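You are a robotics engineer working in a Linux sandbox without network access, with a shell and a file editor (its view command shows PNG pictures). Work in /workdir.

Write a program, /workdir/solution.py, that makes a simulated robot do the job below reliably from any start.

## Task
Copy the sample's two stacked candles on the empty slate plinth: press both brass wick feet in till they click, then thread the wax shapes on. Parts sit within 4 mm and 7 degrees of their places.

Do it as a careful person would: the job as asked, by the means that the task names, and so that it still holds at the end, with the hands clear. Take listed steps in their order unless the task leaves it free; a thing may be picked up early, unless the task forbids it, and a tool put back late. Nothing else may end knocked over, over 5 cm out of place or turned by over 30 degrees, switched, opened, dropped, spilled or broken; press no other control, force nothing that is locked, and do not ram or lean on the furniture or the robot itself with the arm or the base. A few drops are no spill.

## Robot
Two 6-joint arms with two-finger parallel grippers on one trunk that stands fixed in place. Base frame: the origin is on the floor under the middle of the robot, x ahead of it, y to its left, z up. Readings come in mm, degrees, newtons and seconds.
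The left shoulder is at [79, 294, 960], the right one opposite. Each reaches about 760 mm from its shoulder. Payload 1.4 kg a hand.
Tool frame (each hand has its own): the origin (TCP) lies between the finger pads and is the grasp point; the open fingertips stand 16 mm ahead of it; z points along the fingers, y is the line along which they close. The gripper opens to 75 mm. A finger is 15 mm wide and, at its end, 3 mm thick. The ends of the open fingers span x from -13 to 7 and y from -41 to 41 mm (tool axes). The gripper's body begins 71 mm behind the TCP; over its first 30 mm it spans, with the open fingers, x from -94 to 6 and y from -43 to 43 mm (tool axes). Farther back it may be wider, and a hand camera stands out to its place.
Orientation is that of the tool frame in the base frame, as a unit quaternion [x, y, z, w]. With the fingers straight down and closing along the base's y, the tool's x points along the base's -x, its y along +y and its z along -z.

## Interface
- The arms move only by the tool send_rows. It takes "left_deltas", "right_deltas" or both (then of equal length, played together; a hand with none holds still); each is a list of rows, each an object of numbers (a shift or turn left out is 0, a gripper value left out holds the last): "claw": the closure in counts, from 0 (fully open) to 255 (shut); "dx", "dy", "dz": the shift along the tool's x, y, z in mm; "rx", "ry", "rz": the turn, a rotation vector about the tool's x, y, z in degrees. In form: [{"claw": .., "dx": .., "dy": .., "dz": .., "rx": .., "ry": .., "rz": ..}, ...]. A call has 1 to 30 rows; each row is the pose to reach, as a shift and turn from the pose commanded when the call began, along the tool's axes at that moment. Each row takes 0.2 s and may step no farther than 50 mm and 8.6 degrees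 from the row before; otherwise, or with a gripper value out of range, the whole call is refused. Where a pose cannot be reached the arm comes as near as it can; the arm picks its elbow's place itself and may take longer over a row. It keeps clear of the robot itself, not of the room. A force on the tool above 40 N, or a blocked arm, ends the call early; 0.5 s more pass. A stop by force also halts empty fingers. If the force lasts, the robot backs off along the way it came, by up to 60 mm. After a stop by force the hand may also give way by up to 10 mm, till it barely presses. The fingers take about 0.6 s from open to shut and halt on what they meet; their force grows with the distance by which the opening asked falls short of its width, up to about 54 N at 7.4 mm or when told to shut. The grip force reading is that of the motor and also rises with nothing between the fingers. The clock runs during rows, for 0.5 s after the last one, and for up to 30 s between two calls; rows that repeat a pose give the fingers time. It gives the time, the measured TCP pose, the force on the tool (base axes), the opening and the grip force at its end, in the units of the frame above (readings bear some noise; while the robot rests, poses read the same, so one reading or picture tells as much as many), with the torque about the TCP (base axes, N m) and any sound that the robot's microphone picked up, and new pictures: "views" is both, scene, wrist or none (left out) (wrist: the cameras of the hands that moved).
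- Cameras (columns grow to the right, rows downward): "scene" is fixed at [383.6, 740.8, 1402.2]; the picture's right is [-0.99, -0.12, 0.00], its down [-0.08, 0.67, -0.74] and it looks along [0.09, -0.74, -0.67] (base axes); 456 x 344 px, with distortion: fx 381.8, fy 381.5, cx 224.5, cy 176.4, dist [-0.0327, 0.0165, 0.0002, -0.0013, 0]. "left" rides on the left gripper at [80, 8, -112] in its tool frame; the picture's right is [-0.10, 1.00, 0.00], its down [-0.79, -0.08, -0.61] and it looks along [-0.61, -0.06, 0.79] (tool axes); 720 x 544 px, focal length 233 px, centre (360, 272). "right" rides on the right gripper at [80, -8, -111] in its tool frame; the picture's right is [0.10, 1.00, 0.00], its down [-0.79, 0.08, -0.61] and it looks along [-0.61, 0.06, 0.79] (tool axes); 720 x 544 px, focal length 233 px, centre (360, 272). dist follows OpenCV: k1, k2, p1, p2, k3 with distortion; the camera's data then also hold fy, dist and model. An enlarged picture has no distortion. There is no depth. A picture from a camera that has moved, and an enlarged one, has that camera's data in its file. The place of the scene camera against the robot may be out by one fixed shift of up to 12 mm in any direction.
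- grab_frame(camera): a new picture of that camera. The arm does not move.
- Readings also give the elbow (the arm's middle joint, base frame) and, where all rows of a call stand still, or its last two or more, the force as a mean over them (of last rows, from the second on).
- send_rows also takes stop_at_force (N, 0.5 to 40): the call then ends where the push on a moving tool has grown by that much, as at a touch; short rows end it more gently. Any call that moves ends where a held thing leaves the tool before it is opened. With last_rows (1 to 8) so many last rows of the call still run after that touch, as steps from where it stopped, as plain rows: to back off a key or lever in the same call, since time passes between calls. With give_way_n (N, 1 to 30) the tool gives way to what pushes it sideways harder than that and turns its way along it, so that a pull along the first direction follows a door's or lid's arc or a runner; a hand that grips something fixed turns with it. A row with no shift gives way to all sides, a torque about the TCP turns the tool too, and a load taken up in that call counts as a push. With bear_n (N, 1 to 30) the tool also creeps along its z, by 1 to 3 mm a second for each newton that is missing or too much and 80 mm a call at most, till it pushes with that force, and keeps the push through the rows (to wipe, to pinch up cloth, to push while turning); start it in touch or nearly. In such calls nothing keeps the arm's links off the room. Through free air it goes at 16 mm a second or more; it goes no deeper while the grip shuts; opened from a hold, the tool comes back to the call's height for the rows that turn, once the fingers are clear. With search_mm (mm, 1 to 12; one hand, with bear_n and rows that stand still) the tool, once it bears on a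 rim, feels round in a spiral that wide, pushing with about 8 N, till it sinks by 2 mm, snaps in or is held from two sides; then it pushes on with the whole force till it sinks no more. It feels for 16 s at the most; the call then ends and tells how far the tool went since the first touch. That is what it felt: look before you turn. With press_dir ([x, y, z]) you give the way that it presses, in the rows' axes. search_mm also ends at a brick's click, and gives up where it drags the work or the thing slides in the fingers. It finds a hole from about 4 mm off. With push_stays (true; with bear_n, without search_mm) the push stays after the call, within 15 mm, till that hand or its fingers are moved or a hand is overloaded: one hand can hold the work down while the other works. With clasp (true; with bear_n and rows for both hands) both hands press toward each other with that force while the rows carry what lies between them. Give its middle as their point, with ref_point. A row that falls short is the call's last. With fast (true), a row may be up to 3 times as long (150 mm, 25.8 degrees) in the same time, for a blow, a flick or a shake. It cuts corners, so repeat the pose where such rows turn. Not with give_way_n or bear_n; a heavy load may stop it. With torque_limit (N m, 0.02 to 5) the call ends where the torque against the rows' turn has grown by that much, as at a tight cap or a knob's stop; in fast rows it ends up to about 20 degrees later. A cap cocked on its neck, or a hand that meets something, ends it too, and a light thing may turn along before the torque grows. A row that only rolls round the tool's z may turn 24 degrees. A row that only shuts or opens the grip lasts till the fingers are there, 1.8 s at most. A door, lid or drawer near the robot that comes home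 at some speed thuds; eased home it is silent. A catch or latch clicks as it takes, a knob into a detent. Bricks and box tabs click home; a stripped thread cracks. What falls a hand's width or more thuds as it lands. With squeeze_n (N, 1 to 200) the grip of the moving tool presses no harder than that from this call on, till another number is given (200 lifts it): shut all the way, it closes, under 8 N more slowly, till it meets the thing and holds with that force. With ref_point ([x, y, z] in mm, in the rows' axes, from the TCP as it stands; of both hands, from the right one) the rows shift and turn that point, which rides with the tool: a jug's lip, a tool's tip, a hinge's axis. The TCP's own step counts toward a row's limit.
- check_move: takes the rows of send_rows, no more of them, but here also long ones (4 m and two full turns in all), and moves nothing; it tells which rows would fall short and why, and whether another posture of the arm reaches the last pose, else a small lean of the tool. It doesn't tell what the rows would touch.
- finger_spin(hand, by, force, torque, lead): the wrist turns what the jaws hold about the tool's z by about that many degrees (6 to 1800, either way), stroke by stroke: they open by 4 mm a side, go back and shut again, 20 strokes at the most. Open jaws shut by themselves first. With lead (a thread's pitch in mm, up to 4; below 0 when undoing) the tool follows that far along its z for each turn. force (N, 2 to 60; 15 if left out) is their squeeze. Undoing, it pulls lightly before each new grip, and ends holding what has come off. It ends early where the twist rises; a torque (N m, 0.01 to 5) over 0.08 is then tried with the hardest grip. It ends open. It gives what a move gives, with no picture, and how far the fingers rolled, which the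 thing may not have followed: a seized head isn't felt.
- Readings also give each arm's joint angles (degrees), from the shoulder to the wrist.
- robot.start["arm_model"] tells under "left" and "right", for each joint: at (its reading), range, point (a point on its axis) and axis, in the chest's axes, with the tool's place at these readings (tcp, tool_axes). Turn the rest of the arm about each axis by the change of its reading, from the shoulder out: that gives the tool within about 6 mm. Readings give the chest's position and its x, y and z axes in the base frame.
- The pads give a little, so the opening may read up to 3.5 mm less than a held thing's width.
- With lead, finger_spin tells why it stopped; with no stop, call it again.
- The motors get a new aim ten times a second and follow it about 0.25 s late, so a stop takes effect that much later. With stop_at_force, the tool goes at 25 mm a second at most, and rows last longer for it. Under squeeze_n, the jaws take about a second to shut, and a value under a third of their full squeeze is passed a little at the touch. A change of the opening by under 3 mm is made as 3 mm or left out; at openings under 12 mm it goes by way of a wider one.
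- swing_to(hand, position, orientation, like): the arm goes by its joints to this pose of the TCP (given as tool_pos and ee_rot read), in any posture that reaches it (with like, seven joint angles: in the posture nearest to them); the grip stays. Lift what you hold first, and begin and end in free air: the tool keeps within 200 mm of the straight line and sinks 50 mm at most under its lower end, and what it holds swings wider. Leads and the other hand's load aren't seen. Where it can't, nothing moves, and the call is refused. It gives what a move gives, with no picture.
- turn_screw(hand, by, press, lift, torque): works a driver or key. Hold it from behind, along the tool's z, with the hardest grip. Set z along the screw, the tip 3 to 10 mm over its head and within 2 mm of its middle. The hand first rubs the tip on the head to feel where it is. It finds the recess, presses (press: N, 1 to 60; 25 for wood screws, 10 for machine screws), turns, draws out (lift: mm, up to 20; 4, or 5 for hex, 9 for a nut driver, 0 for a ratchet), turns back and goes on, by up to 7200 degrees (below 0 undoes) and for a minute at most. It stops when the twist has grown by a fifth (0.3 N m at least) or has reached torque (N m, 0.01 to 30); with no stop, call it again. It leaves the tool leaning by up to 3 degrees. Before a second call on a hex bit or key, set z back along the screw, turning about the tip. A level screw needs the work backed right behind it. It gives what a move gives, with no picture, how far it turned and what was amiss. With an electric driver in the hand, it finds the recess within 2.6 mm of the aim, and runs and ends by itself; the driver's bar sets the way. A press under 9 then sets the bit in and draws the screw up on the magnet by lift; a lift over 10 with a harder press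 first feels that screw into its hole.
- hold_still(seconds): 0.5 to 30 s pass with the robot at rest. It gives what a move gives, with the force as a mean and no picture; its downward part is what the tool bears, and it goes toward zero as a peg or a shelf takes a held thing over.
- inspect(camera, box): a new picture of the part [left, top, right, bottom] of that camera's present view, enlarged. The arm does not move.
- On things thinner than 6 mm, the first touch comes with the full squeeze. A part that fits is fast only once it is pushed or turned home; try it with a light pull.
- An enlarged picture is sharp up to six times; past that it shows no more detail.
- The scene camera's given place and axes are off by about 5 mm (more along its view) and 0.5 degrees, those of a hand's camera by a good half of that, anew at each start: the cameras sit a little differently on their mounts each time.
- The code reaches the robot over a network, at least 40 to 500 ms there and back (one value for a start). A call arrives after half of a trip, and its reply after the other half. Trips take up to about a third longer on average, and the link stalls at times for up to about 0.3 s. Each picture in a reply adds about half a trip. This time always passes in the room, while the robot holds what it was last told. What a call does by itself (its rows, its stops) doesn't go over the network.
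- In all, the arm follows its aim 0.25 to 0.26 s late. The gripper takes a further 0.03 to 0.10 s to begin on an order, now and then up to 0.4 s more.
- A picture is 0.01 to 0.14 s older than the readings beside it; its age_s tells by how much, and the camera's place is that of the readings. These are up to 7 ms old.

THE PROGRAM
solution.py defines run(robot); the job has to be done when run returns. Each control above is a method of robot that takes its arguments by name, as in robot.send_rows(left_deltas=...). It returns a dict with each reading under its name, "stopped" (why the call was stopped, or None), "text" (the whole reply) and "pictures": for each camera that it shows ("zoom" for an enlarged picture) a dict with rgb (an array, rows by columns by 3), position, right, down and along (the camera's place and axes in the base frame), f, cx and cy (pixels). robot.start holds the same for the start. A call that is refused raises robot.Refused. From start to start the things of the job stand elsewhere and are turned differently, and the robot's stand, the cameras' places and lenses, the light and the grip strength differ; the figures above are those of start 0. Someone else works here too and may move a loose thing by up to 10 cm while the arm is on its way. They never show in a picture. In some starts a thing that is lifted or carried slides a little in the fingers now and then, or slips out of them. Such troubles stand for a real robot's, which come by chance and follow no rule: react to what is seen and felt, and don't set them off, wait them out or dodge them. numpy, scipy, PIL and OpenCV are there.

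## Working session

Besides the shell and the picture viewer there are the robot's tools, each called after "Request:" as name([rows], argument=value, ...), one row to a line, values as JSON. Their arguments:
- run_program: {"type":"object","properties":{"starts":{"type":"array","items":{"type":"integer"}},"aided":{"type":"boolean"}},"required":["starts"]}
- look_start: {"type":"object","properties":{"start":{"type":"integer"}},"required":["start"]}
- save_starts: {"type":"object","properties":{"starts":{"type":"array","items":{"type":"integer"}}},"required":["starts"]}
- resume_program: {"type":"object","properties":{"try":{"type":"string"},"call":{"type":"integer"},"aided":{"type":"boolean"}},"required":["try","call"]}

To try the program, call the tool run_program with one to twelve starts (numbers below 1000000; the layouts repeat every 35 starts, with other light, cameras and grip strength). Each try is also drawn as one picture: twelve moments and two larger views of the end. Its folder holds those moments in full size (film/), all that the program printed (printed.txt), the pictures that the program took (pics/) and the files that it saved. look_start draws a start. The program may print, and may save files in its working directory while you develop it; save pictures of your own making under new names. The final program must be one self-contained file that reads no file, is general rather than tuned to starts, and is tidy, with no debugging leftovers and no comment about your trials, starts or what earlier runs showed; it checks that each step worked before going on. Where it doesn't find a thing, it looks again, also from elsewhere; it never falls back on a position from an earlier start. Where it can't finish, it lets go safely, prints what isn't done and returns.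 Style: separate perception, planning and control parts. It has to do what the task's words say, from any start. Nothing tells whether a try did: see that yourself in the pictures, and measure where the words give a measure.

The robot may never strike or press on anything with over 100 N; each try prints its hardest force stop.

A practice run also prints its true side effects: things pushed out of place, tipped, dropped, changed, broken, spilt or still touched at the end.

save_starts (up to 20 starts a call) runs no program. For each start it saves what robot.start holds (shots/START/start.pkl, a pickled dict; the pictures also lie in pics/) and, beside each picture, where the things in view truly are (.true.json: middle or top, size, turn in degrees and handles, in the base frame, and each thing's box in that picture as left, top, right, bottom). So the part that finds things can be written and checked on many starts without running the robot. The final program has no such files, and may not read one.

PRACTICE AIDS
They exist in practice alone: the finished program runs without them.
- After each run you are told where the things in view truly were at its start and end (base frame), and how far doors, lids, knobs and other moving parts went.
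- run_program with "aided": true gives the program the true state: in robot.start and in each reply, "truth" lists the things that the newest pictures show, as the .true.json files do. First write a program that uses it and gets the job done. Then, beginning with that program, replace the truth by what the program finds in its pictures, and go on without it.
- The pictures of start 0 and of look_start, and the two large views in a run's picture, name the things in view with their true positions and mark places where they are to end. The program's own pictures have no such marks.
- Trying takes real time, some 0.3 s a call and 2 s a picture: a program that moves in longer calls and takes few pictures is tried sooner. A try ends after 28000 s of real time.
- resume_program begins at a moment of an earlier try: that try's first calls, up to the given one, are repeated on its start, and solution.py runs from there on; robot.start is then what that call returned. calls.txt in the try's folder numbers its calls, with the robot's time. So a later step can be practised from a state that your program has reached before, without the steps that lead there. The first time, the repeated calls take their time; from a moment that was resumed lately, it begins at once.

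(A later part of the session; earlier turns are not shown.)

```bash
cd /workdir && cat src/j_job.py
```

```text
# ======================================================================================
# The job
# ======================================================================================

ATTEMPTS = 12
PRESS_RAMP = np.array([0.3, 0.45, 0.6, 0.7, 0.8, 0.9, 1, 1, 1, 0.8, 0.6, 0.4, 0.2, 0, 0])
SEARCH_OFFSETS = ((0, 0), (-2.5, 0), (2.5, 0), (0, 2.5), (0, -2.5), (0, 0))
CREEP = 1.4  # how far a level hand gets ahead as it starts to bear on something
SLIDE_FORCE = 0.8  # N; a straight push keeps a shape from jamming on its wick


class Job:
    """Leads one arm at a time through the steps, while the other one is parked."""

    def __init__(self, robot):
        self.scene = Scene({side: camera_mount(robot.start, side) for side in SIDES})
        self.planner = Planner(self.scene)
        self.ear = Ear()
        self.arms = {side: Arm(robot, side, self.scene.estimate, self.ear) for side in SIDES}
        self.arm = self.arms["left"]
        self.load = self.grip = None  # the part in the hand, and the TCP's pose in its frame

    # Moving and looking

    def travel(self, side, pose, opening=None):
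        """Bring a hand over everything to the place above a pose."""
        if side != self.arm.side:
            self.park()
            self.arm = self.arms[side]
        hang = self.grip[Z, 3] + self.load.height / 5 if self.load else 0.0
        self.arm.trim[:] = 0
        self.arm.follow(self.planner.route(side, self.arm.pose, pose, hang), opening=opening)

    def park(self):
        self.travel(self.arm.side, self.planner.posed(self.arm.side, PARKED))

    def visit(self, side, pose):
        """Bring a hand as near to a viewpoint as it gets."""
        with suppress(Setback):
            self.travel(side, pose)

    def look(self, thing=None, margin=30):
        """Update the scene from the working hand's camera. Tells whether a thing was seen."""
        box = self.arm.box_round(apply(thing.pose, thing.cloud), margin) if thing else FULL_BOX
        if self.load:
            self.load.pose = self.arm.pose @ invert(self.grip)
        return thing in self.scene.observe(self.arm.shot(box))

    def examine(self, part, spot):
        return self.scene.examine(self.arm.shot(self.arm.box_round([spot], 65)), part, spot)

    def find(self, thing):
        """Look for a missing thing from here, and then from one place after another."""
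        tour = self.planner.tour(self.arm.side, thing)
        while thing.state == "missing":
            shot = self.arm.shot(FULL_BOX)
            self.scene.observe(shot)
            if thing.state != "missing" or thing.shape and any(
                    self.examine(thing, spot) for spot in self.scene.leads(shot, thing)):
                return
            viewpoint = next(tour, None)
            if viewpoint is None:
                raise Unfinished(f"the {thing.name} is nowhere to be seen")
            self.visit(*viewpoint)

    def survey(self):
        """Map the table and calibrate both arms."""
        shots = []
        for side in ("right", "left"):
            calibrated = False
            for joints in SURVEY:
                self.visit(side, self.planner.posed(side, joints))
                shots.append(self.arm.shot())
                calibrated = calibrated or self.scene.calibrate_mount(shots[-1])
        self.scene.calibrate_arms(shots)
        for shot in shots:
            self.scene.observe(shot)

    def study(self, plinth):
        """Find out which way a plinth faces and, from the sample, where each part belongs."""
        scene = self.scene
        self.find(plinth)
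        unread = plinth is scene.sample
        for viewpoint in self.planner.broadsides(plinth):
            if scene.plate_votes[plinth] >= CERTAIN and not unread:
                return
            self.visit(*viewpoint)
            self.look(plinth)
            if unread and scene.plate_votes[plinth] >= CERTAIN:
                box = self.arm.box_round(scene.sample_axes(), 35)
                unread = not scene.read_sample(self.arm.shot(box))
        if scene.plate_votes[plinth] < CERTAIN / 2 or unread:
            raise Unfinished(f"the {plinth.name} cannot be made out")

    # Handling a part

    def take(self, part, stance):
        arm, state, planned = self.arms[stance.side], part.state, part.pose

        def check_place(seen):
            if not seen:
                part.state = "missing"
            moved, tipped = norm((part.pose - planned)[:3, [3, Z]].T)
            if part.state != state or moved > 12 or tipped > 0.5:
                raise Setback(f"the {part.name} is not where it was")

        self.travel(arm.side, self.planner.lookout(stance, part.position), open_width(part))
        self.look()
        check_place(state != "fallen" or self.examine(part, part.middle))
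        self.travel(arm.side, stance.at(part.position, stance.high))
        arm.settle(stance.at(part.position, stance.high), pace=25, tolerance=5)
        arm.follow([stance.at(part.position, 35)], pace=20)
        check_place(state == "fallen" or self.look(part) or self.look(part, 90))
        arm.settle(stance.at(part.position, 12), tolerance=2)
        arm.settle(stance.at(part.position), pace=6, tolerance=1.3)
        arm.close(part)
        self.load, self.grip, part.state = part, levelled(invert(part.pose) @ arm.pose), "held"
        self.check_load()
        arm.follow([shift(z=45) @ arm.pose], pace=12)
        self.check_load()

    def check_load(self):
        if not self.holding():
            raise Setback(f"the {self.load.name} is not in the hand")

    def holding(self):
        shape = self.load.shape
        if shape is FOOT:
            return 0.7 < self.arm.opening < 5
        return shape.radius < self.arm.opening < 2 * shape.radius + 3

    def check_grip(self, stance):
        """See how the part now sits in the hand, and suit a stance to that."""
        self.check_load()
        part, arm = self.load, self.arm
        places = np.vstack([apply(arm.pose @ invert(grip), part.cloud)
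                            for grip in slid_grips(part, self.grip)])
        seen = self.scene.measure_grip(arm.shot(arm.box_round(places, 14)), part, self.grip)
        if seen is not None:
            stance.grip = self.grip = reconciled(self.grip, levelled(seen))

    def let_go(self, position, stance):
        """Open the hand over a place and rise; the part counts as missing until it is seen."""
        part, self.load = self.load, None
        part.pose, part.state = shift(*position), "missing"
        self.arm.open(open_width(part))
        self.arm.follow([stance.at(position, stance.high)], pace=18)
        self.look(part, 60)

    def stance_at(self, site):
        stance = self.planner.stance(self.arm.side, self.grip, open_width(self.load), site)
        if stance is None:
            raise Setback(f"the hand cannot get there with the {self.load.name}")
        return stance

    def put_down(self, position, stance):
        self.travel(stance.side, stance.at(position, stance.high))
        with suppress(Blocked):
            self.check_grip(stance)
            self.arm.settle(stance.at(position, 30), pace=20, tolerance=2)
            self.check_grip(stance)
            self.arm.follow([stance.at(position, -2)], pace=4)
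        self.let_go(position, stance)

    def bring_over_seat(self):
        """Carry the load to the plinth, which is checked on the way. Gives the stance there."""
        plinth, part = self.scene.plinth, self.load
        for _ in range(3):
            site = self.planner.seat_site(part)
            stance = self.stance_at(site)
            self.travel(stance.side, self.planner.lookout(stance, site.position))
            self.check_grip(stance)
            if not self.look(plinth):
                self.look()
            self.check_plinth()
            if norm(self.scene.seat_of(part) - site.position) < 10:
                self.travel(stance.side, stance.at(site.position, stance.high))
                return stance
        raise Setback("the plinth keeps moving")

    def check_plinth(self, near=True):
        if self.scene.plinth.state == "missing" or not near:
            raise Setback("the plinth is not where it was")

    def poise(self, stance, rise, offset):
        """Hold the load exactly over its seat. Gives the hand's pose for the seat itself."""
        for _ in range(3):
            seat = self.scene.seat_of(self.load)
            hover = stance.at(seat, rise + 20)
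            self.arm.follow([hover], pace=15)
            self.check_grip(stance)
            self.look(self.scene.plinth, 10)
            moved = norm(self.scene.seat_of(self.load) - seat)
            self.check_plinth(moved < 20)
            if moved < 3:
                break
        aside = apply(stance.attitude, (offset[X] - CREEP * self.grip[X, Z], offset[Y], 0))
        seated = stance.at(self.scene.seat_of(self.load) + aside)
        self.arm.settle(shift(z=rise) @ seated, pace=8, tolerance=0.8)
        return seated

    def height_over(self, pose):
        return (self.arm.pose - pose)[Z, 3]

    def press_in(self, wick):
        """Set the held wick's foot into its socket and press it until it clicks."""
        stance, arm = self.bring_over_seat(), self.arm
        for offset in SEARCH_OFFSETS:
            seated = self.poise(stance, 7.5, offset)
            arm.push(shift(z=4) @ seated, (0, 1, 2, 3, 3))
            for radius in (1.5, 3, 4.5, 6):
                if self.height_over(seated) > 2.2:
                    arm.stir(shift(z=3) @ seated, radius, 3)
            if self.height_over(seated) < 2.2 and self.press(len(self.mounted_wicks()) + 1):
                return self.let_go(self.scene.seat_of(wick), stance)
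        raise Setback("a wick's foot did not click in")

    def press(self, wanted):
        """Press down on a pinched wick, harder each time, until so many feet have clicked in."""
        pose = self.arm.pose
        for force in PRESS_FORCES:
            with suppress(Setback):
                self.arm.push(pose, force * PRESS_RAMP)
            if self.ear.latched >= wanted:
                return True
        return False

    def mounted_wicks(self):
        return [wick for wick in self.scene.wicks if wick.state == "mounted"]

    def refasten(self):
        """Press the mounted wicks in again if one of them was heard to come out."""
        wicks, hand = self.mounted_wicks(), self.arm.pose[:3, 3]
        for wick in 3 * sorted(wicks, key=lambda wick: norm(wick.position - hand)):
            if self.ear.latched >= len(wicks) and not self.ear.popped:
                return
            stance = self.planner.pinch(wick)
            self.travel(stance.side, self.planner.lookout(stance, wick.position), open_width(wick))
            self.look(self.scene.plinth)
            self.check_plinth()
            self.travel(stance.side, stance.at(wick.position, stance.high))
            self.arm.settle(stance.at(wick.position), pace=8)
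            self.arm.close(wick)
            self.ear.popped = False
            self.press(len(wicks))
            self.arm.open(open_width(wick))
        if self.ear.latched < len(wicks):
            raise Unfinished("a wick's foot does not stay in")

    def thread(self, part):
        """Lower the held shape onto its wick."""
        stance, arm = self.bring_over_seat(), self.arm
        tip = free_wick(part)
        for offset in SEARCH_OFFSETS:
            seated = self.poise(stance, tip + 3.5, offset)
            entered = shift(z=tip - 12) @ seated
            arm.follow([entered], pace=3)
            for radius in (2, 3):
                if self.height_over(entered) > 5:
                    arm.stir(entered, radius, SLIDE_FORCE / 2)
            if self.height_over(entered) < 5 and norm((arm.pose - seated)[:2, 3]) < 4.5:
                lowest = shift(z=max(tip - headroom(self.grip), 0) + 2) @ seated
                arm.follow([entered, lowest], pace=5, force=SLIDE_FORCE)
                return self.let_go(self.scene.seat_of(part), stance)
        raise Setback(f"the {part.name} did not go onto its wick")

    def recover(self):
        """Empty the hand: put its part down upright, or note that it has fallen out."""
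        part = self.load
        if part is None:
            return
        self.arm.close(part)
        if self.holding():
            return self.put_down(*self.planner.resting_place(self.arm.side, part, self.grip))
        part.pose, part.state, self.load = shift(*self.arm.pose[:2, 3], TABLE), "missing", None
        self.arm.open(FULL_OPENING)

    def mount(self, part):
        """Bring a part to its seat, and see it there."""
        for _ in range(ATTEMPTS):
            try:
                self.recover()
                for thing in (self.scene.plinth, part, *self.scene.wicks, *self.scene.wax):
                    self.find(thing)
                self.refasten()
                if part.state == "mounted":
                    return
                fallen = part.state == "fallen"
                stance, stop = self.planner.next_move(part)
                self.take(part, stance)
                if fallen:
                    self.recover()
                elif stop is not None:
                    self.put_down(stop, self.stance_at(self.planner.table_site(part, stop)))
                elif part.shape is FOOT:
                    self.press_in(part)
                else:
                    self.thread(part)
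            except Setback as setback:
                print(f"Trying again: {setback}.")
        raise Unfinished(f"the {part.name} could not be brought to its place")

    def work(self):
        self.survey()
        self.study(self.scene.sample)
        self.study(self.scene.plinth)
        for wick in self.scene.wicks:
            self.find(wick)
        self.planner.assign_sockets()
        for part in self.scene.wicks + sorted(self.scene.wax, key=lambda part: part.seat[Z]):
            self.mount(part)


def run(robot):
    job = Job(robot)
    try:
        job.work()
    except (Setback, Unfinished) as reason:
        left = [part.name for part in job.scene.wicks + job.scene.wax if part.state != "mounted"]
        print(f"Not done, as {reason}. Not in place: {', '.join(left)}.")
    with suppress(Setback, Unfinished):
        job.recover()
        job.park()
```

```bash
cd /workdir && cat src/a_head.py src/g_plan.py
```

```text
"""Copy the sample's two stacked candles onto the empty slate plinth.

The hand cameras find the parts by colour and outline. One Kalman filter keeps the
map of the table together with the errors of both arms, so that poses can be
planned and reached as they truly are. Lengths are in mm, angles in degrees.

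Sections: geometry, the robot, the parts, perception, planning, control, the job.
"""

import math
from contextlib import suppress
from dataclasses import dataclass, replace
from functools import cache, cached_property
from itertools import islice, product
from operator import itemgetter

import cv2
import numpy as np
from scipy.linalg import solve_triangular
from scipy.ndimage import gaussian_filter1d, maximum_filter1d
from scipy.spatial.transform import Rotation


class Setback(Exception):
    """A step did not work, but may be tried again."""


class Blocked(Setback):
    """The hand, or what it holds, has met something."""


class Unfinished(Exception):
    """The job cannot be finished."""


# ======================================================================================
# Geometry: poses are 4 x 4 matrices
# ======================================================================================

X, Y, Z = 0, 1, 2
UP = np.array([0.0, 0.0, 1.0])


def shift(x=0.0, y=0.0, z=0.0):
    pose = np.eye(4)
    pose[:3, 3] = x, y, z
    return pose


def turn(axis, angle):
    cos, sin = math.cos(math.radians(angle)), math.sin(math.radians(angle))
    i, j = (axis + 1) % 3, (axis + 2) % 3
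    pose = np.eye(4)
    pose[i, i], pose[i, j], pose[j, i], pose[j, j] = cos, -sin, sin, cos
    return pose


def invert(pose):
    inverse = np.eye(4)
    inverse[:3, :3] = pose[:3, :3].T
    inverse[:3, 3] = -pose[:3, 3] @ pose[:3, :3]
    return inverse


def apply(pose, points):
    return np.asarray(points) @ pose[:3, :3].T + pose[:3, 3]


def nudged(pose, step):
    """The pose shifted by step[:3] and turned about its origin by step[3:]."""
    moved = shift(*(pose[:3, 3] + step[:3]))
    moved[:3, :3] = cv2.Rodrigues(np.radians(step[3:]))[0] @ pose[:3, :3]
    return moved


def step_between(start, goal):
    """The step that nudges start onto goal."""
    rotation = Rotation.from_matrix(goal[:3, :3] @ start[:3, :3].T)
    return np.r_[goal[:3, 3] - start[:3, 3], rotation.as_rotvec(degrees=True)]


def norm(vectors):
    return np.linalg.norm(vectors, axis=-1)


def unit(vectors):
    return vectors / np.maximum(norm(vectors), 1e-9)[..., None]


def lean_of(pose):
    """The angle between the pose's z axis and the vertical."""
    return math.degrees(math.acos(np.clip(pose[Z, Z], -1, 1)))


def lattice(*axes):
    return np.array(list(product(*axes)), float)


# ======================================================================================
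# Planning
# ======================================================================================

CRUISE = TABLE + SOCKET_FLOOR + WICK_HEIGHT + 25  # above everything on the table
HOVER = 45.0
WAX_LEANS, WICK_LEANS = (-26, -16, -8, 0, 15, 30, 45, 50, 54), (-28, 12, 30, 45, 52, 60, 68)
STEEPEST_PRESS = 52  # the greatest lean at which the wrist presses well
GENTLE_DROP = 22.0  # how far a shape may slide down its wick
GAPS, GAP_EASE = (1, 6, 24), (-2, 0, 1)  # how easy a stance is with so much room round the hand
RIGHTING_LEANS = range(-36, 55, 9)
PRESS_FORCES = (20, 26, 32)
HEADINGS = tuple(turn(Z, heading) for heading in range(0, 360, 10))

# Joint angles of the left arm; the right arm mirrors them.
PARKED = (70, 0, 92, 75, 0, 0)
SURVEY = ((20, 5, 92, 78, 0, 20), (-35, 3, 95, 78, 0, -35), (-30, 25, 66, 76, -12, 70),
          (-30, 30, 55, 76, 0, -25), (-25, 25, 66, 78, 12, -100), (8, 32, 52, 76, 0, -10),
          (15, 25, 66, 78, -12, 95))


def open_width(part):
    if part.shape is FOOT:
        return 26.0 if part.state == "fallen" else 50.0
    return min(2 * part.shape.radius + 18, FULL_OPENING)


@cache
def hand_spheres(opening):
    """Rows of x, y, z and radius that cover the gripper, the wrist and the camera."""
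    finger = []
    for z in np.linspace(14, PALM, 9):
        thickness = np.interp(-z, (-14, 13, 56), (3, 7, 34))
        finger += [(x, y, z) for x in np.linspace(6, z - 21, round((45 - z) / 12))
                   for y in (0, thickness)]
    half = max(55, opening / 2 + 35)
    body = lattice(np.linspace(6, -94, 8), np.linspace(-half, half, 10), (PALM, -95))
    points = np.vstack([*both_fingers(np.array(finger), opening), body])
    return np.vstack([
        np.pad(points, ((0, 0), (0, 1))),
        lattice((-44,), (0,), (-115, -140, -165), (36,)),
        lattice((-83,), (-20, 0, 20), (-114,), (15,)),
        lattice((5, 25, 45, 65), (0,), (-127,), (14,)),
        lattice((84,), (-10, 10), (-123,), (15,)),
    ])


def placed_spheres(pose, spheres):
    return np.c_[apply(pose, spheres[:, :3]), spheres[:, 3]]


def underside(pose, opening=FULL_OPENING):
    """The height of the hand's lowest point."""
    spheres = placed_spheres(pose, hand_spheres(opening))
    return (spheres[:, Z] - spheres[:, 3]).min()


def forearm_spheres(side, pose):
    """Rows of x, y, z and radius that cover the forearm and the motor in front of the wrist."""
    frames = SHOULDER[side] @ joint_frames(joints_for(invert(SHOULDER[side]) @ pose))
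    elbow, wrist, hand = frames[2:5, :3, 3]
    centres = np.vstack([np.linspace(elbow, wrist, 9), np.linspace(wrist, hand, 3)])
    motor = lattice((-50, -74, -98), (-24, 0, 24), WRIST_LINK + np.arange(-48, 25, 24), (16,))
    return np.vstack([np.c_[centres, [35] * 9 + [45] * 3], placed_spheres(frames[3], motor)])


def headroom(grip):
    """How far up a held part's axis a wick may reach before it nears the gripper's body."""
    origin, axis = invert(grip)[:3, 3], grip[Z, :3]
    length = (PALM - origin[Z]) / min(axis[Z], -0.1)
    return np.inf if origin[X] + length * axis[X] > PALM_EDGE + 5 else length - 6


def grip_for(part, lean):
    """The TCP's pose in a part's frame: as low as the table and the wick let the hand come."""
    grip = hand_pose((0, 0, 0), 0, lean) @ shift(*-GRIP_POINT)
    if part.shape is FOOT:
        height = min(max(WICK_HEIGHT - headroom(grip), 40 - underside(grip)), 85)
    else:
        height = max(3 - apply(grip, FINGERTIP_CORNERS)[:, Z].min(), 9)
    return shift(z=height) @ grip


def levelled(grip):
    """A grip with level jaws that close on the part's axis, as a pinch leaves it."""
    x, _, z = invert(grip)[:3, 3]
    lean = math.degrees(math.atan2(-grip[Z, X], -grip[Z, Z]))
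    return hand_pose((0, 0, 0), 0, lean) @ shift(-x, 0, -z)


def reconciled(expected, seen):
    """The grip as seen; a small change in the distance, which shows poorly, counts by half."""
    change = step_between(expected, seen)
    return shift(x=-change[X] / 2) @ seen if max(abs(change[[X, 3 + Y]])) < 3 else seen


def free_wick(part):
    """How far the wick stands up from a part's seat."""
    return SOCKET_FLOOR + WICK_HEIGHT - part.seat[Z]


def block(pose, length, width, top, radius=0.0):
    """An upright obstacle, as a function that gives the distances of points from it."""
    inverse = invert(pose)

    def distances(points):
        beyond = np.maximum(abs(apply(inverse, points)[:, :2]) - (length / 2, width / 2), 0)
        return norm(np.maximum(np.c_[norm(beyond) - radius, points[:, Z] - top], 0))

    return distances


def post(position, radius, height):
    return block(shift(*position), 0, 0, position[Z] + height, radius)


def heap(cells, top):
    """The obstacle that stands on some cells of the table's grid."""
    aside = CELL * np.minimum(cv2.distanceTransform(1 - cells, cv2.DIST_L2, 3), 1000)

    def distances(points):
        index = np.round((points - GRID[0, 0])[:, :2] / CELL).astype(int)
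        row, column = np.clip(index, 0, np.array(cells.shape) - 1).T
        return np.hypot(aside[row, column], np.maximum(points[:, Z] - top, 0))

    return distances


def clearance(spheres, obstacles):
    return min((distances(spheres[:, :3]) - spheres[:, 3]).min() for distances in obstacles)


OWN_BODY = [block(shift(*SHELF.mean(axis=0)), *np.ptp(SHELF, axis=0)[:2], SHELF.max()),
            *(post(shoulder[:3, 3], 75, 300) for shoulder in SHOULDER.values()),
            post(TRUNK, 90, 600)]


def off_body(pose):
    """How far an open hand at a pose is from the robot's own body."""
    return clearance(placed_spheres(pose, hand_spheres(FULL_OPENING)), OWN_BODY)


def joint_leeway(joints):
    return np.minimum(joints - JOINT_RANGE[:, 0], JOINT_RANGE[:, 1] - joints).min()


@dataclass
class Site:
    """A place at which a part is taken up or put down."""

    position: np.ndarray
    wick: float  # how far a wick stands up from there
    obstacles: list
    attitudes: tuple = HEADINGS  # the ways in which the part's frame may lie there
    force: float = 0.0  # how hard the part has to be pressed down there


@dataclass
class Stance:
    """How a hand holds a part at a site."""

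    side: str
    grip: np.ndarray  # the TCP's pose in the part's frame
    attitude: np.ndarray
    low: float  # how far above the site the part is when the hand can go no lower
    high: float  # the same, when the hand is clear of the site
    ease: float = 0.0  # up to 1, with room to spare in the joints and round the hand

    def at(self, position, rise=0.0):
        return shift(*(position + UP * rise)) @ self.attitude @ self.grip


class Planner:
    """Chooses arms, grips, viewpoints and routes."""

    def __init__(self, scene):
        self.scene, self.estimate = scene, scene.estimate
        self.tried = []  # the parts and the stances chosen for them so far

    def obstacles(self, ignoring):
        scene, found = self.scene, []
        for thing in {scene.sample, *scene.known("standing", "fallen", "mounted")} - set(ignoring):
            points = apply(thing.pose, thing.cloud) - thing.position
            if thing.shape:
                found.append(post(thing.position, norm(points[:, :2]).max(), points[:, Z].max()))
            else:
                found.append(block(thing.pose, *PLINTH_SIZE[:2], TABLE + PLINTH_SIZE[Z]))
            if thing.shape is FOOT:
                found.append(post(apply(thing.pose, UP * WICK_HEIGHT), 10, 5))
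        found += [post(apply(scene.sample.pose, (x, 0, SOCKET_FLOOR)), DISC.radius + 4, WICK_HEIGHT)
                  for x in SOCKETS]
        return found + OWN_BODY + [heap(scene.clutter(), TABLE + 55)]

    def table_site(self, part, position):
        return Site(position, WICK_HEIGHT if part.shape is FOOT else 0.0, self.obstacles([part]))

    def seat_site(self, part):
        obstacles = self.obstacles([part, self.scene.plinth, *self.scene.below(part)])
        return Site(self.scene.seat_of(part), free_wick(part), obstacles,
                    force=PRESS_FORCES[1] * (part.shape is FOOT))

    def leeway(self, side, pose):
        """How far the joints are from their limits at a pose."""
        return joint_leeway(self.estimate.rough_joints_at(side, pose))

    def can_press(self, side, pose, force):
        """Whether the robot takes the command under which it presses down at a pose."""
        joints = self.estimate.rough_joints_at(side, pose)
        joints += JOINT_GIVE * joint_torques(joints, -force * UP)
        return joint_leeway(joints) > -3 and off_body(SHOULDER[side] @ joint_frames(joints)[-1]) > 3

    def stance(self, side, grip, opening, site):
        """The easiest stance with a given grip at a site, or None."""
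        low = max(site.wick - headroom(grip), 0.0)
        high = max(site.wick + 10 - apply(grip, FINGERTIP_CORNERS)[:, Z].min(), HOVER)
        best = None
        for attitude in site.attitudes:
            stance = Stance(side, grip, attitude, low, high)
            pose = stance.at(site.position, low)
            leeway = self.leeway(side, stance.at(site.position, high))
            if leeway < 1:
                continue
            spheres = np.vstack([placed_spheres(pose, hand_spheres(opening)),
                                 forearm_spheres(side, pose)])
            gap, leeway = clearance(spheres, site.obstacles), min(leeway, self.leeway(side, pose))
            twist = abs(self.estimate.rough_joints_at(side, pose)[4:]).sum()
            stance.ease = min(leeway / 10, np.interp(gap, GAPS, GAP_EASE)) * (1 - twist / 1000)
            if (gap > GAPS[0] and leeway > 0 and (not best or stance.ease > best.ease)
                    and self.can_press(side, pose, site.force)):
                best = stance
        return best

    def staleness(self, part, stance):
        """What speaks against a stance because one like it was chosen for a part before."""
        return 0.15 * sum(other is part and earlier.side == stance.side
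                          and np.allclose(earlier.grip, stance.grip)
                          for other, earlier in self.tried)

    def carry(self, part, source, target, leans):
        """The merit of the best way to carry a part between two sites, and its first stance."""
        best = (-np.inf, None)
        for side, lean in product(SIDES, leans):
            grip = grip_for(part, lean)
            put = self.stance(side, grip, open_width(part), target)
            take = put and self.stance(side, grip, open_width(part), source)
            if take:
                merit = (min(take.ease, put.ease) - put.low / 50 - (put.low > GENTLE_DROP)
                         - abs(lean - 15) / 300 - max(lean - 45, 0) / 18)
                best = max(best, (merit - self.staleness(part, take), take), key=itemgetter(0))
        return best

    def free_spots(self, part):
        """Places in the middle of the table with room for a part, the nearest first."""
        cells = GRID[::8, ::8][(self.scene.seen & self.scene.explained)[::8, ::8]]
        cells = cells[(abs(cells[:, :2] - (420, 0)) < (160, 420)).all(axis=1)]
        gaps = np.min([distances(cells) for distances in self.obstacles([part])], axis=0)
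        return sorted(cells[gaps > part.shape.radius + 28], key=lambda cell: norm(
            cell - part.position) + norm(cell - self.scene.plinth.position))

    def resting_place(self, side, part, grip):
        """A free spot for a held part and the stance there, as nearly upright as can be."""
        site, spots = self.table_site(part, None), self.free_spots(part)
        for tilt in sorted(range(-150, 151, 6), key=abs):
            pose = resting(part, tilt) @ grip
            if underside(pose) > min(apply(pose, FINGERTIP_CORNERS)[:, Z].min() - 2, 4):
                site.attitudes = [heading @ resting(part, tilt) for heading in HEADINGS]
                for site.position in spots[:40]:
                    stance = self.stance(side, grip, open_width(part), site)
                    if stance and stance.ease > 0.3:
                        return site.position, stance
        raise Unfinished(f"there is no room to put the {part.name} down")

    def next_move(self, part):
        """The stance to take a part up in, and the spot at which it has to change hands, if any."""
        stance, stop = (self.righting(part), None) if part.state == "fallen" else self.relay(part)
        if stance is None:
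            raise Unfinished(f"no hand can bring the {part.name} to its place")
        self.tried.append((part, stance))
        return stance, stop

    def righting(self, part):
        """The stance in which to take a fallen part so that it can be turned upright.

        Where there is no room for that, a wax shape is just moved as it lies.
        """
        beneath = [thing for thing in self.scene.known("standing", "mounted")
                   if thing.position[Z] + thing.height < part.position[Z] + 8]
        site, opening = Site(part.position, 0.0, self.obstacles([part, *beneath])), open_width(part)
        ways = [(shift(*-part.position) @ part.pose @ spin, 0.0) for spin in HEADINGS]
        ways += [(heading, 2.0) for heading in HEADINGS[::2] if part.shape is not FOOT]
        best = (-np.inf, None)
        for (attitude, cost), lean in product(ways, RIGHTING_LEANS):
            site.attitudes = [attitude]
            upright = lean + math.degrees(math.atan2(-attitude[Z, X], attitude[Z, Z]))
            cost += max(abs(upright - 10) - 35, 0) / 80 + abs(lean - 10) / 200 + attitude[Z, Y]**2
            for side, grip in product(SIDES, slid_grips(part, grip_for(part, upright))[:4:3]):
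                if underside(attitude @ grip, opening) > 2:
                    if stance := self.stance(side, grip, opening, site):
                        merit = min(stance.ease, 0.6) - cost - self.staleness(part, stance)
                        best = max(best, (merit, stance), key=itemgetter(0))
        return best[1]

    def relay(self, part):
        """The stance to take a standing part up in, and the spot for changing hands, if any."""
        source, seat = self.table_site(part, part.position), self.seat_site(part)
        leans = last_leans = WAX_LEANS
        if part.shape is FOOT:
            leans, last_leans = WICK_LEANS, [lean for lean in WICK_LEANS if lean <= STEEPEST_PRESS]
        merit, take = self.carry(part, source, seat, last_leans)
        move = take, None
        for tried, spot in enumerate(self.free_spots(part)):
            if merit > -0.5 - tried / 20:
                break
            stop = replace(source, position=spot)
            first, take = self.carry(part, source, stop, leans)
            second = self.carry(part, stop, seat, last_leans)[0] if take else first
            if min(first, second) - 0.8 > merit:
                merit, move = min(first, second) - 0.8, (take, spot)
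        return move

    def pinch(self, wick):
        """The stance in which to pinch a mounted wick above its shapes."""
        stack = [part for part in self.scene.known("mounted") if part.seat[X] == wick.seat[X]]
        height = max(sum(part.shape.height for part in stack) + 13, 105)
        site = replace(self.seat_site(wick), obstacles=self.obstacles(stack))
        grips = [hand_pose(UP * height, 0, lean) @ shift(*-GRIP_POINT) for lean in (12, 30, 45)]
        stances = [self.stance(side, grip, open_width(wick), site)
                   for grip, side in product(grips, SIDES)]
        if not any(stances):
            raise Unfinished("no hand can reach a wick whose foot has come out")
        return max(filter(None, stances), key=lambda stance: min(stance.ease, 0.6))

    def assign_sockets(self):
        """Give each wick the socket on its own side."""
        sockets = sorted(SOCKETS, key=lambda x: x * self.scene.plinth.pose[Y, X])
        for wick, x in zip(sorted(self.scene.wicks, key=lambda wick: wick.position[Y]), sockets):
            wick.seat = np.array([x, 0, SOCKET_FLOOR])

    def posed(self, side, joints):
        sign = SIDES[side]
        return self.estimate.tool_pose(side, np.multiply(joints, (sign, 1, 1, 1, sign, sign)))

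    def lookout(self, stance, position):
        """A pose above a stance, drawn back so far that the camera sees its site."""
        above = stance.at(position, CRUISE - position[Z])
        lean = math.degrees(math.asin(-above[Z, X]))
        for back in np.linspace(3 * max(lean - 20, 0), 0, 4):
            pose = shift(*back * unit(above[:2, X])) @ above
            if self.leeway(stance.side, pose) > 0 and off_body(pose) > 20:
                break
        return pose

    def viewpoints(self, point, wishes):
        """Arms and poses that show a point, each from another place, near some wished-for ones."""
        found = []
        for side, lean, heading, aside in product(SIDES, (5, 20, 35, 50), range(0, 360, 30),
                                                  (0, -150, 150)):
            pose = hand_pose(point, heading, lean) @ shift(-30, aside)
            pose = pose @ shift(z=(underside(pose) - CRUISE) / math.cos(math.radians(lean)))
            leeway, eye = self.leeway(side, pose), self.estimate.camera_pose(side, pose)[:3, 3]
            past_shelf = np.interp(SHELF.max(), (point[Z], eye[Z]), (point[X], eye[X]))
            hidden = max(SHELF[:, X].max() + 50 - past_shelf, 0)
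            if leeway > 3 and off_body(pose) > 30:
                cost = norm(wishes - eye).min() - 3 * min(leeway, 20) + 6 * hidden
                found.append((cost, eye, side, pose))
        while found:
            _, eye, side, pose = min(found, key=itemgetter(0))
            found = [option for option in found if norm(option[1] - eye) > 80]
            yield side, pose

    def broadsides(self, plinth):
        """Arms and poses that show the long sides of a plinth."""
        wishes = apply(plinth.pose, lattice((0,), (-280, 280), (220,)))
        return islice(self.viewpoints(plinth.position, wishes), 8)

    def tour(self, side, thing):
        """Arms and poses from which to look for a thing: where it was, and then all over."""
        if thing.pose is not None:
            yield from islice(self.viewpoints(thing.position, thing.position + 280 * UP), 3)
        for side in sorted(SIDES, key=lambda other: other != side):
            yield from ((side, self.posed(side, joints)) for joints in SURVEY)
        for point in lattice(range(-450, 451, 180), (330, 500, 670), (TABLE,))[:, [Y, X, Z]]:
            yield from islice(self.viewpoints(point, point + 280 * UP), 1)

    def aloft(self, side, pose, hang=0.0):
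        """The reachable pose nearest to one raised until what hangs from it clears everything."""
        for _ in range(3):
            rise = max(CRUISE - min(underside(pose), pose[Z, 3] - hang), 0)
            joints = self.estimate.joints_at(side, shift(z=rise) @ pose)
            within = np.clip(joints, *JOINT_RANGE.T)
            if np.array_equal(joints, within):
                return shift(z=rise) @ pose
            joints[[1, 3]] -= (within[2] - joints[2]) / 2  # keeps the aim as the elbow bends
            pose = self.estimate.tool_pose(side, np.clip(joints, *JOINT_RANGE.T))
        return pose

    def route(self, side, start, goal, hang=0.0):
        """Poses that lead up from start and over everything to the place above goal."""
        first, last = (self.estimate.joints_at(side, self.aloft(side, pose, hang))
                       for pose in (start, goal))
        count = 2 + math.ceil((abs(last - first) / (2.5, 2.5, 3, 4, 4, 4.5)).max())
        shares = (1 - np.cos(np.linspace(0, math.pi, count))) / 2
        poses = [self.estimate.tool_pose(side, first + (last - first) * share) for share in shares]
        return [self.aloft(side, pose, hang) for pose in poses]
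```

```bash
cd /workdir && ls runs/031_start54/pics | sed -n 1,5p; ls runs/031_start54/pics | wc -l; cat dev/o1.py; S=0.8 C=2 python3 dev/o1.py 31.54:354 31.54:358 31.54:359 31.54:360
```

```text
000_left.json
000_left.png
000_right.json
000_right.png
000_scene.json
294
from rp import *
ims=[];L=[]
for a in sys.argv[1:]:
    r,n=a.split(':');n=int(n);sc,sh,_=load(r,n,'observe');v=sc.view(sh)
    ts=[t for t in sc.things if t.pose is not None and t.state!='missing' and v.depth(t.position)>30]
    A=np.vstack([v.project(outl(v,t.cloud,t.pose)) for t in ts])
    seen=sc.observe(sh);v=sc.view(sh)
    B=[np.vstack([v.project(outl(v,t.cloud,t.pose)) for t in seen])] if seen else []
    ims.append(draw(v,[A]+B,size=int(os.environ.get('S',520))));L.append(a)
mont(ims,min(len(ims),int(os.environ.get('C',3))),'a.png',labels=L)Traceback (most recent call last):
  File "/workdir/dev/o1.py", line 9, in <module>
    ims.append(draw(v,[A]+B,size=int(os.environ.get('S',520))));L.append(a)
                                 ~~~^^^^^^^^^^^^^^^^^^^^^^^^^
ValueError: invalid literal for int() with base 10: '0.8'
```

```bash
cd /workdir && S=520 C=2 python3 dev/o1.py 31.54:354 31.54:358 31.54:359 31.54:360
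```

```text
(no output)
```

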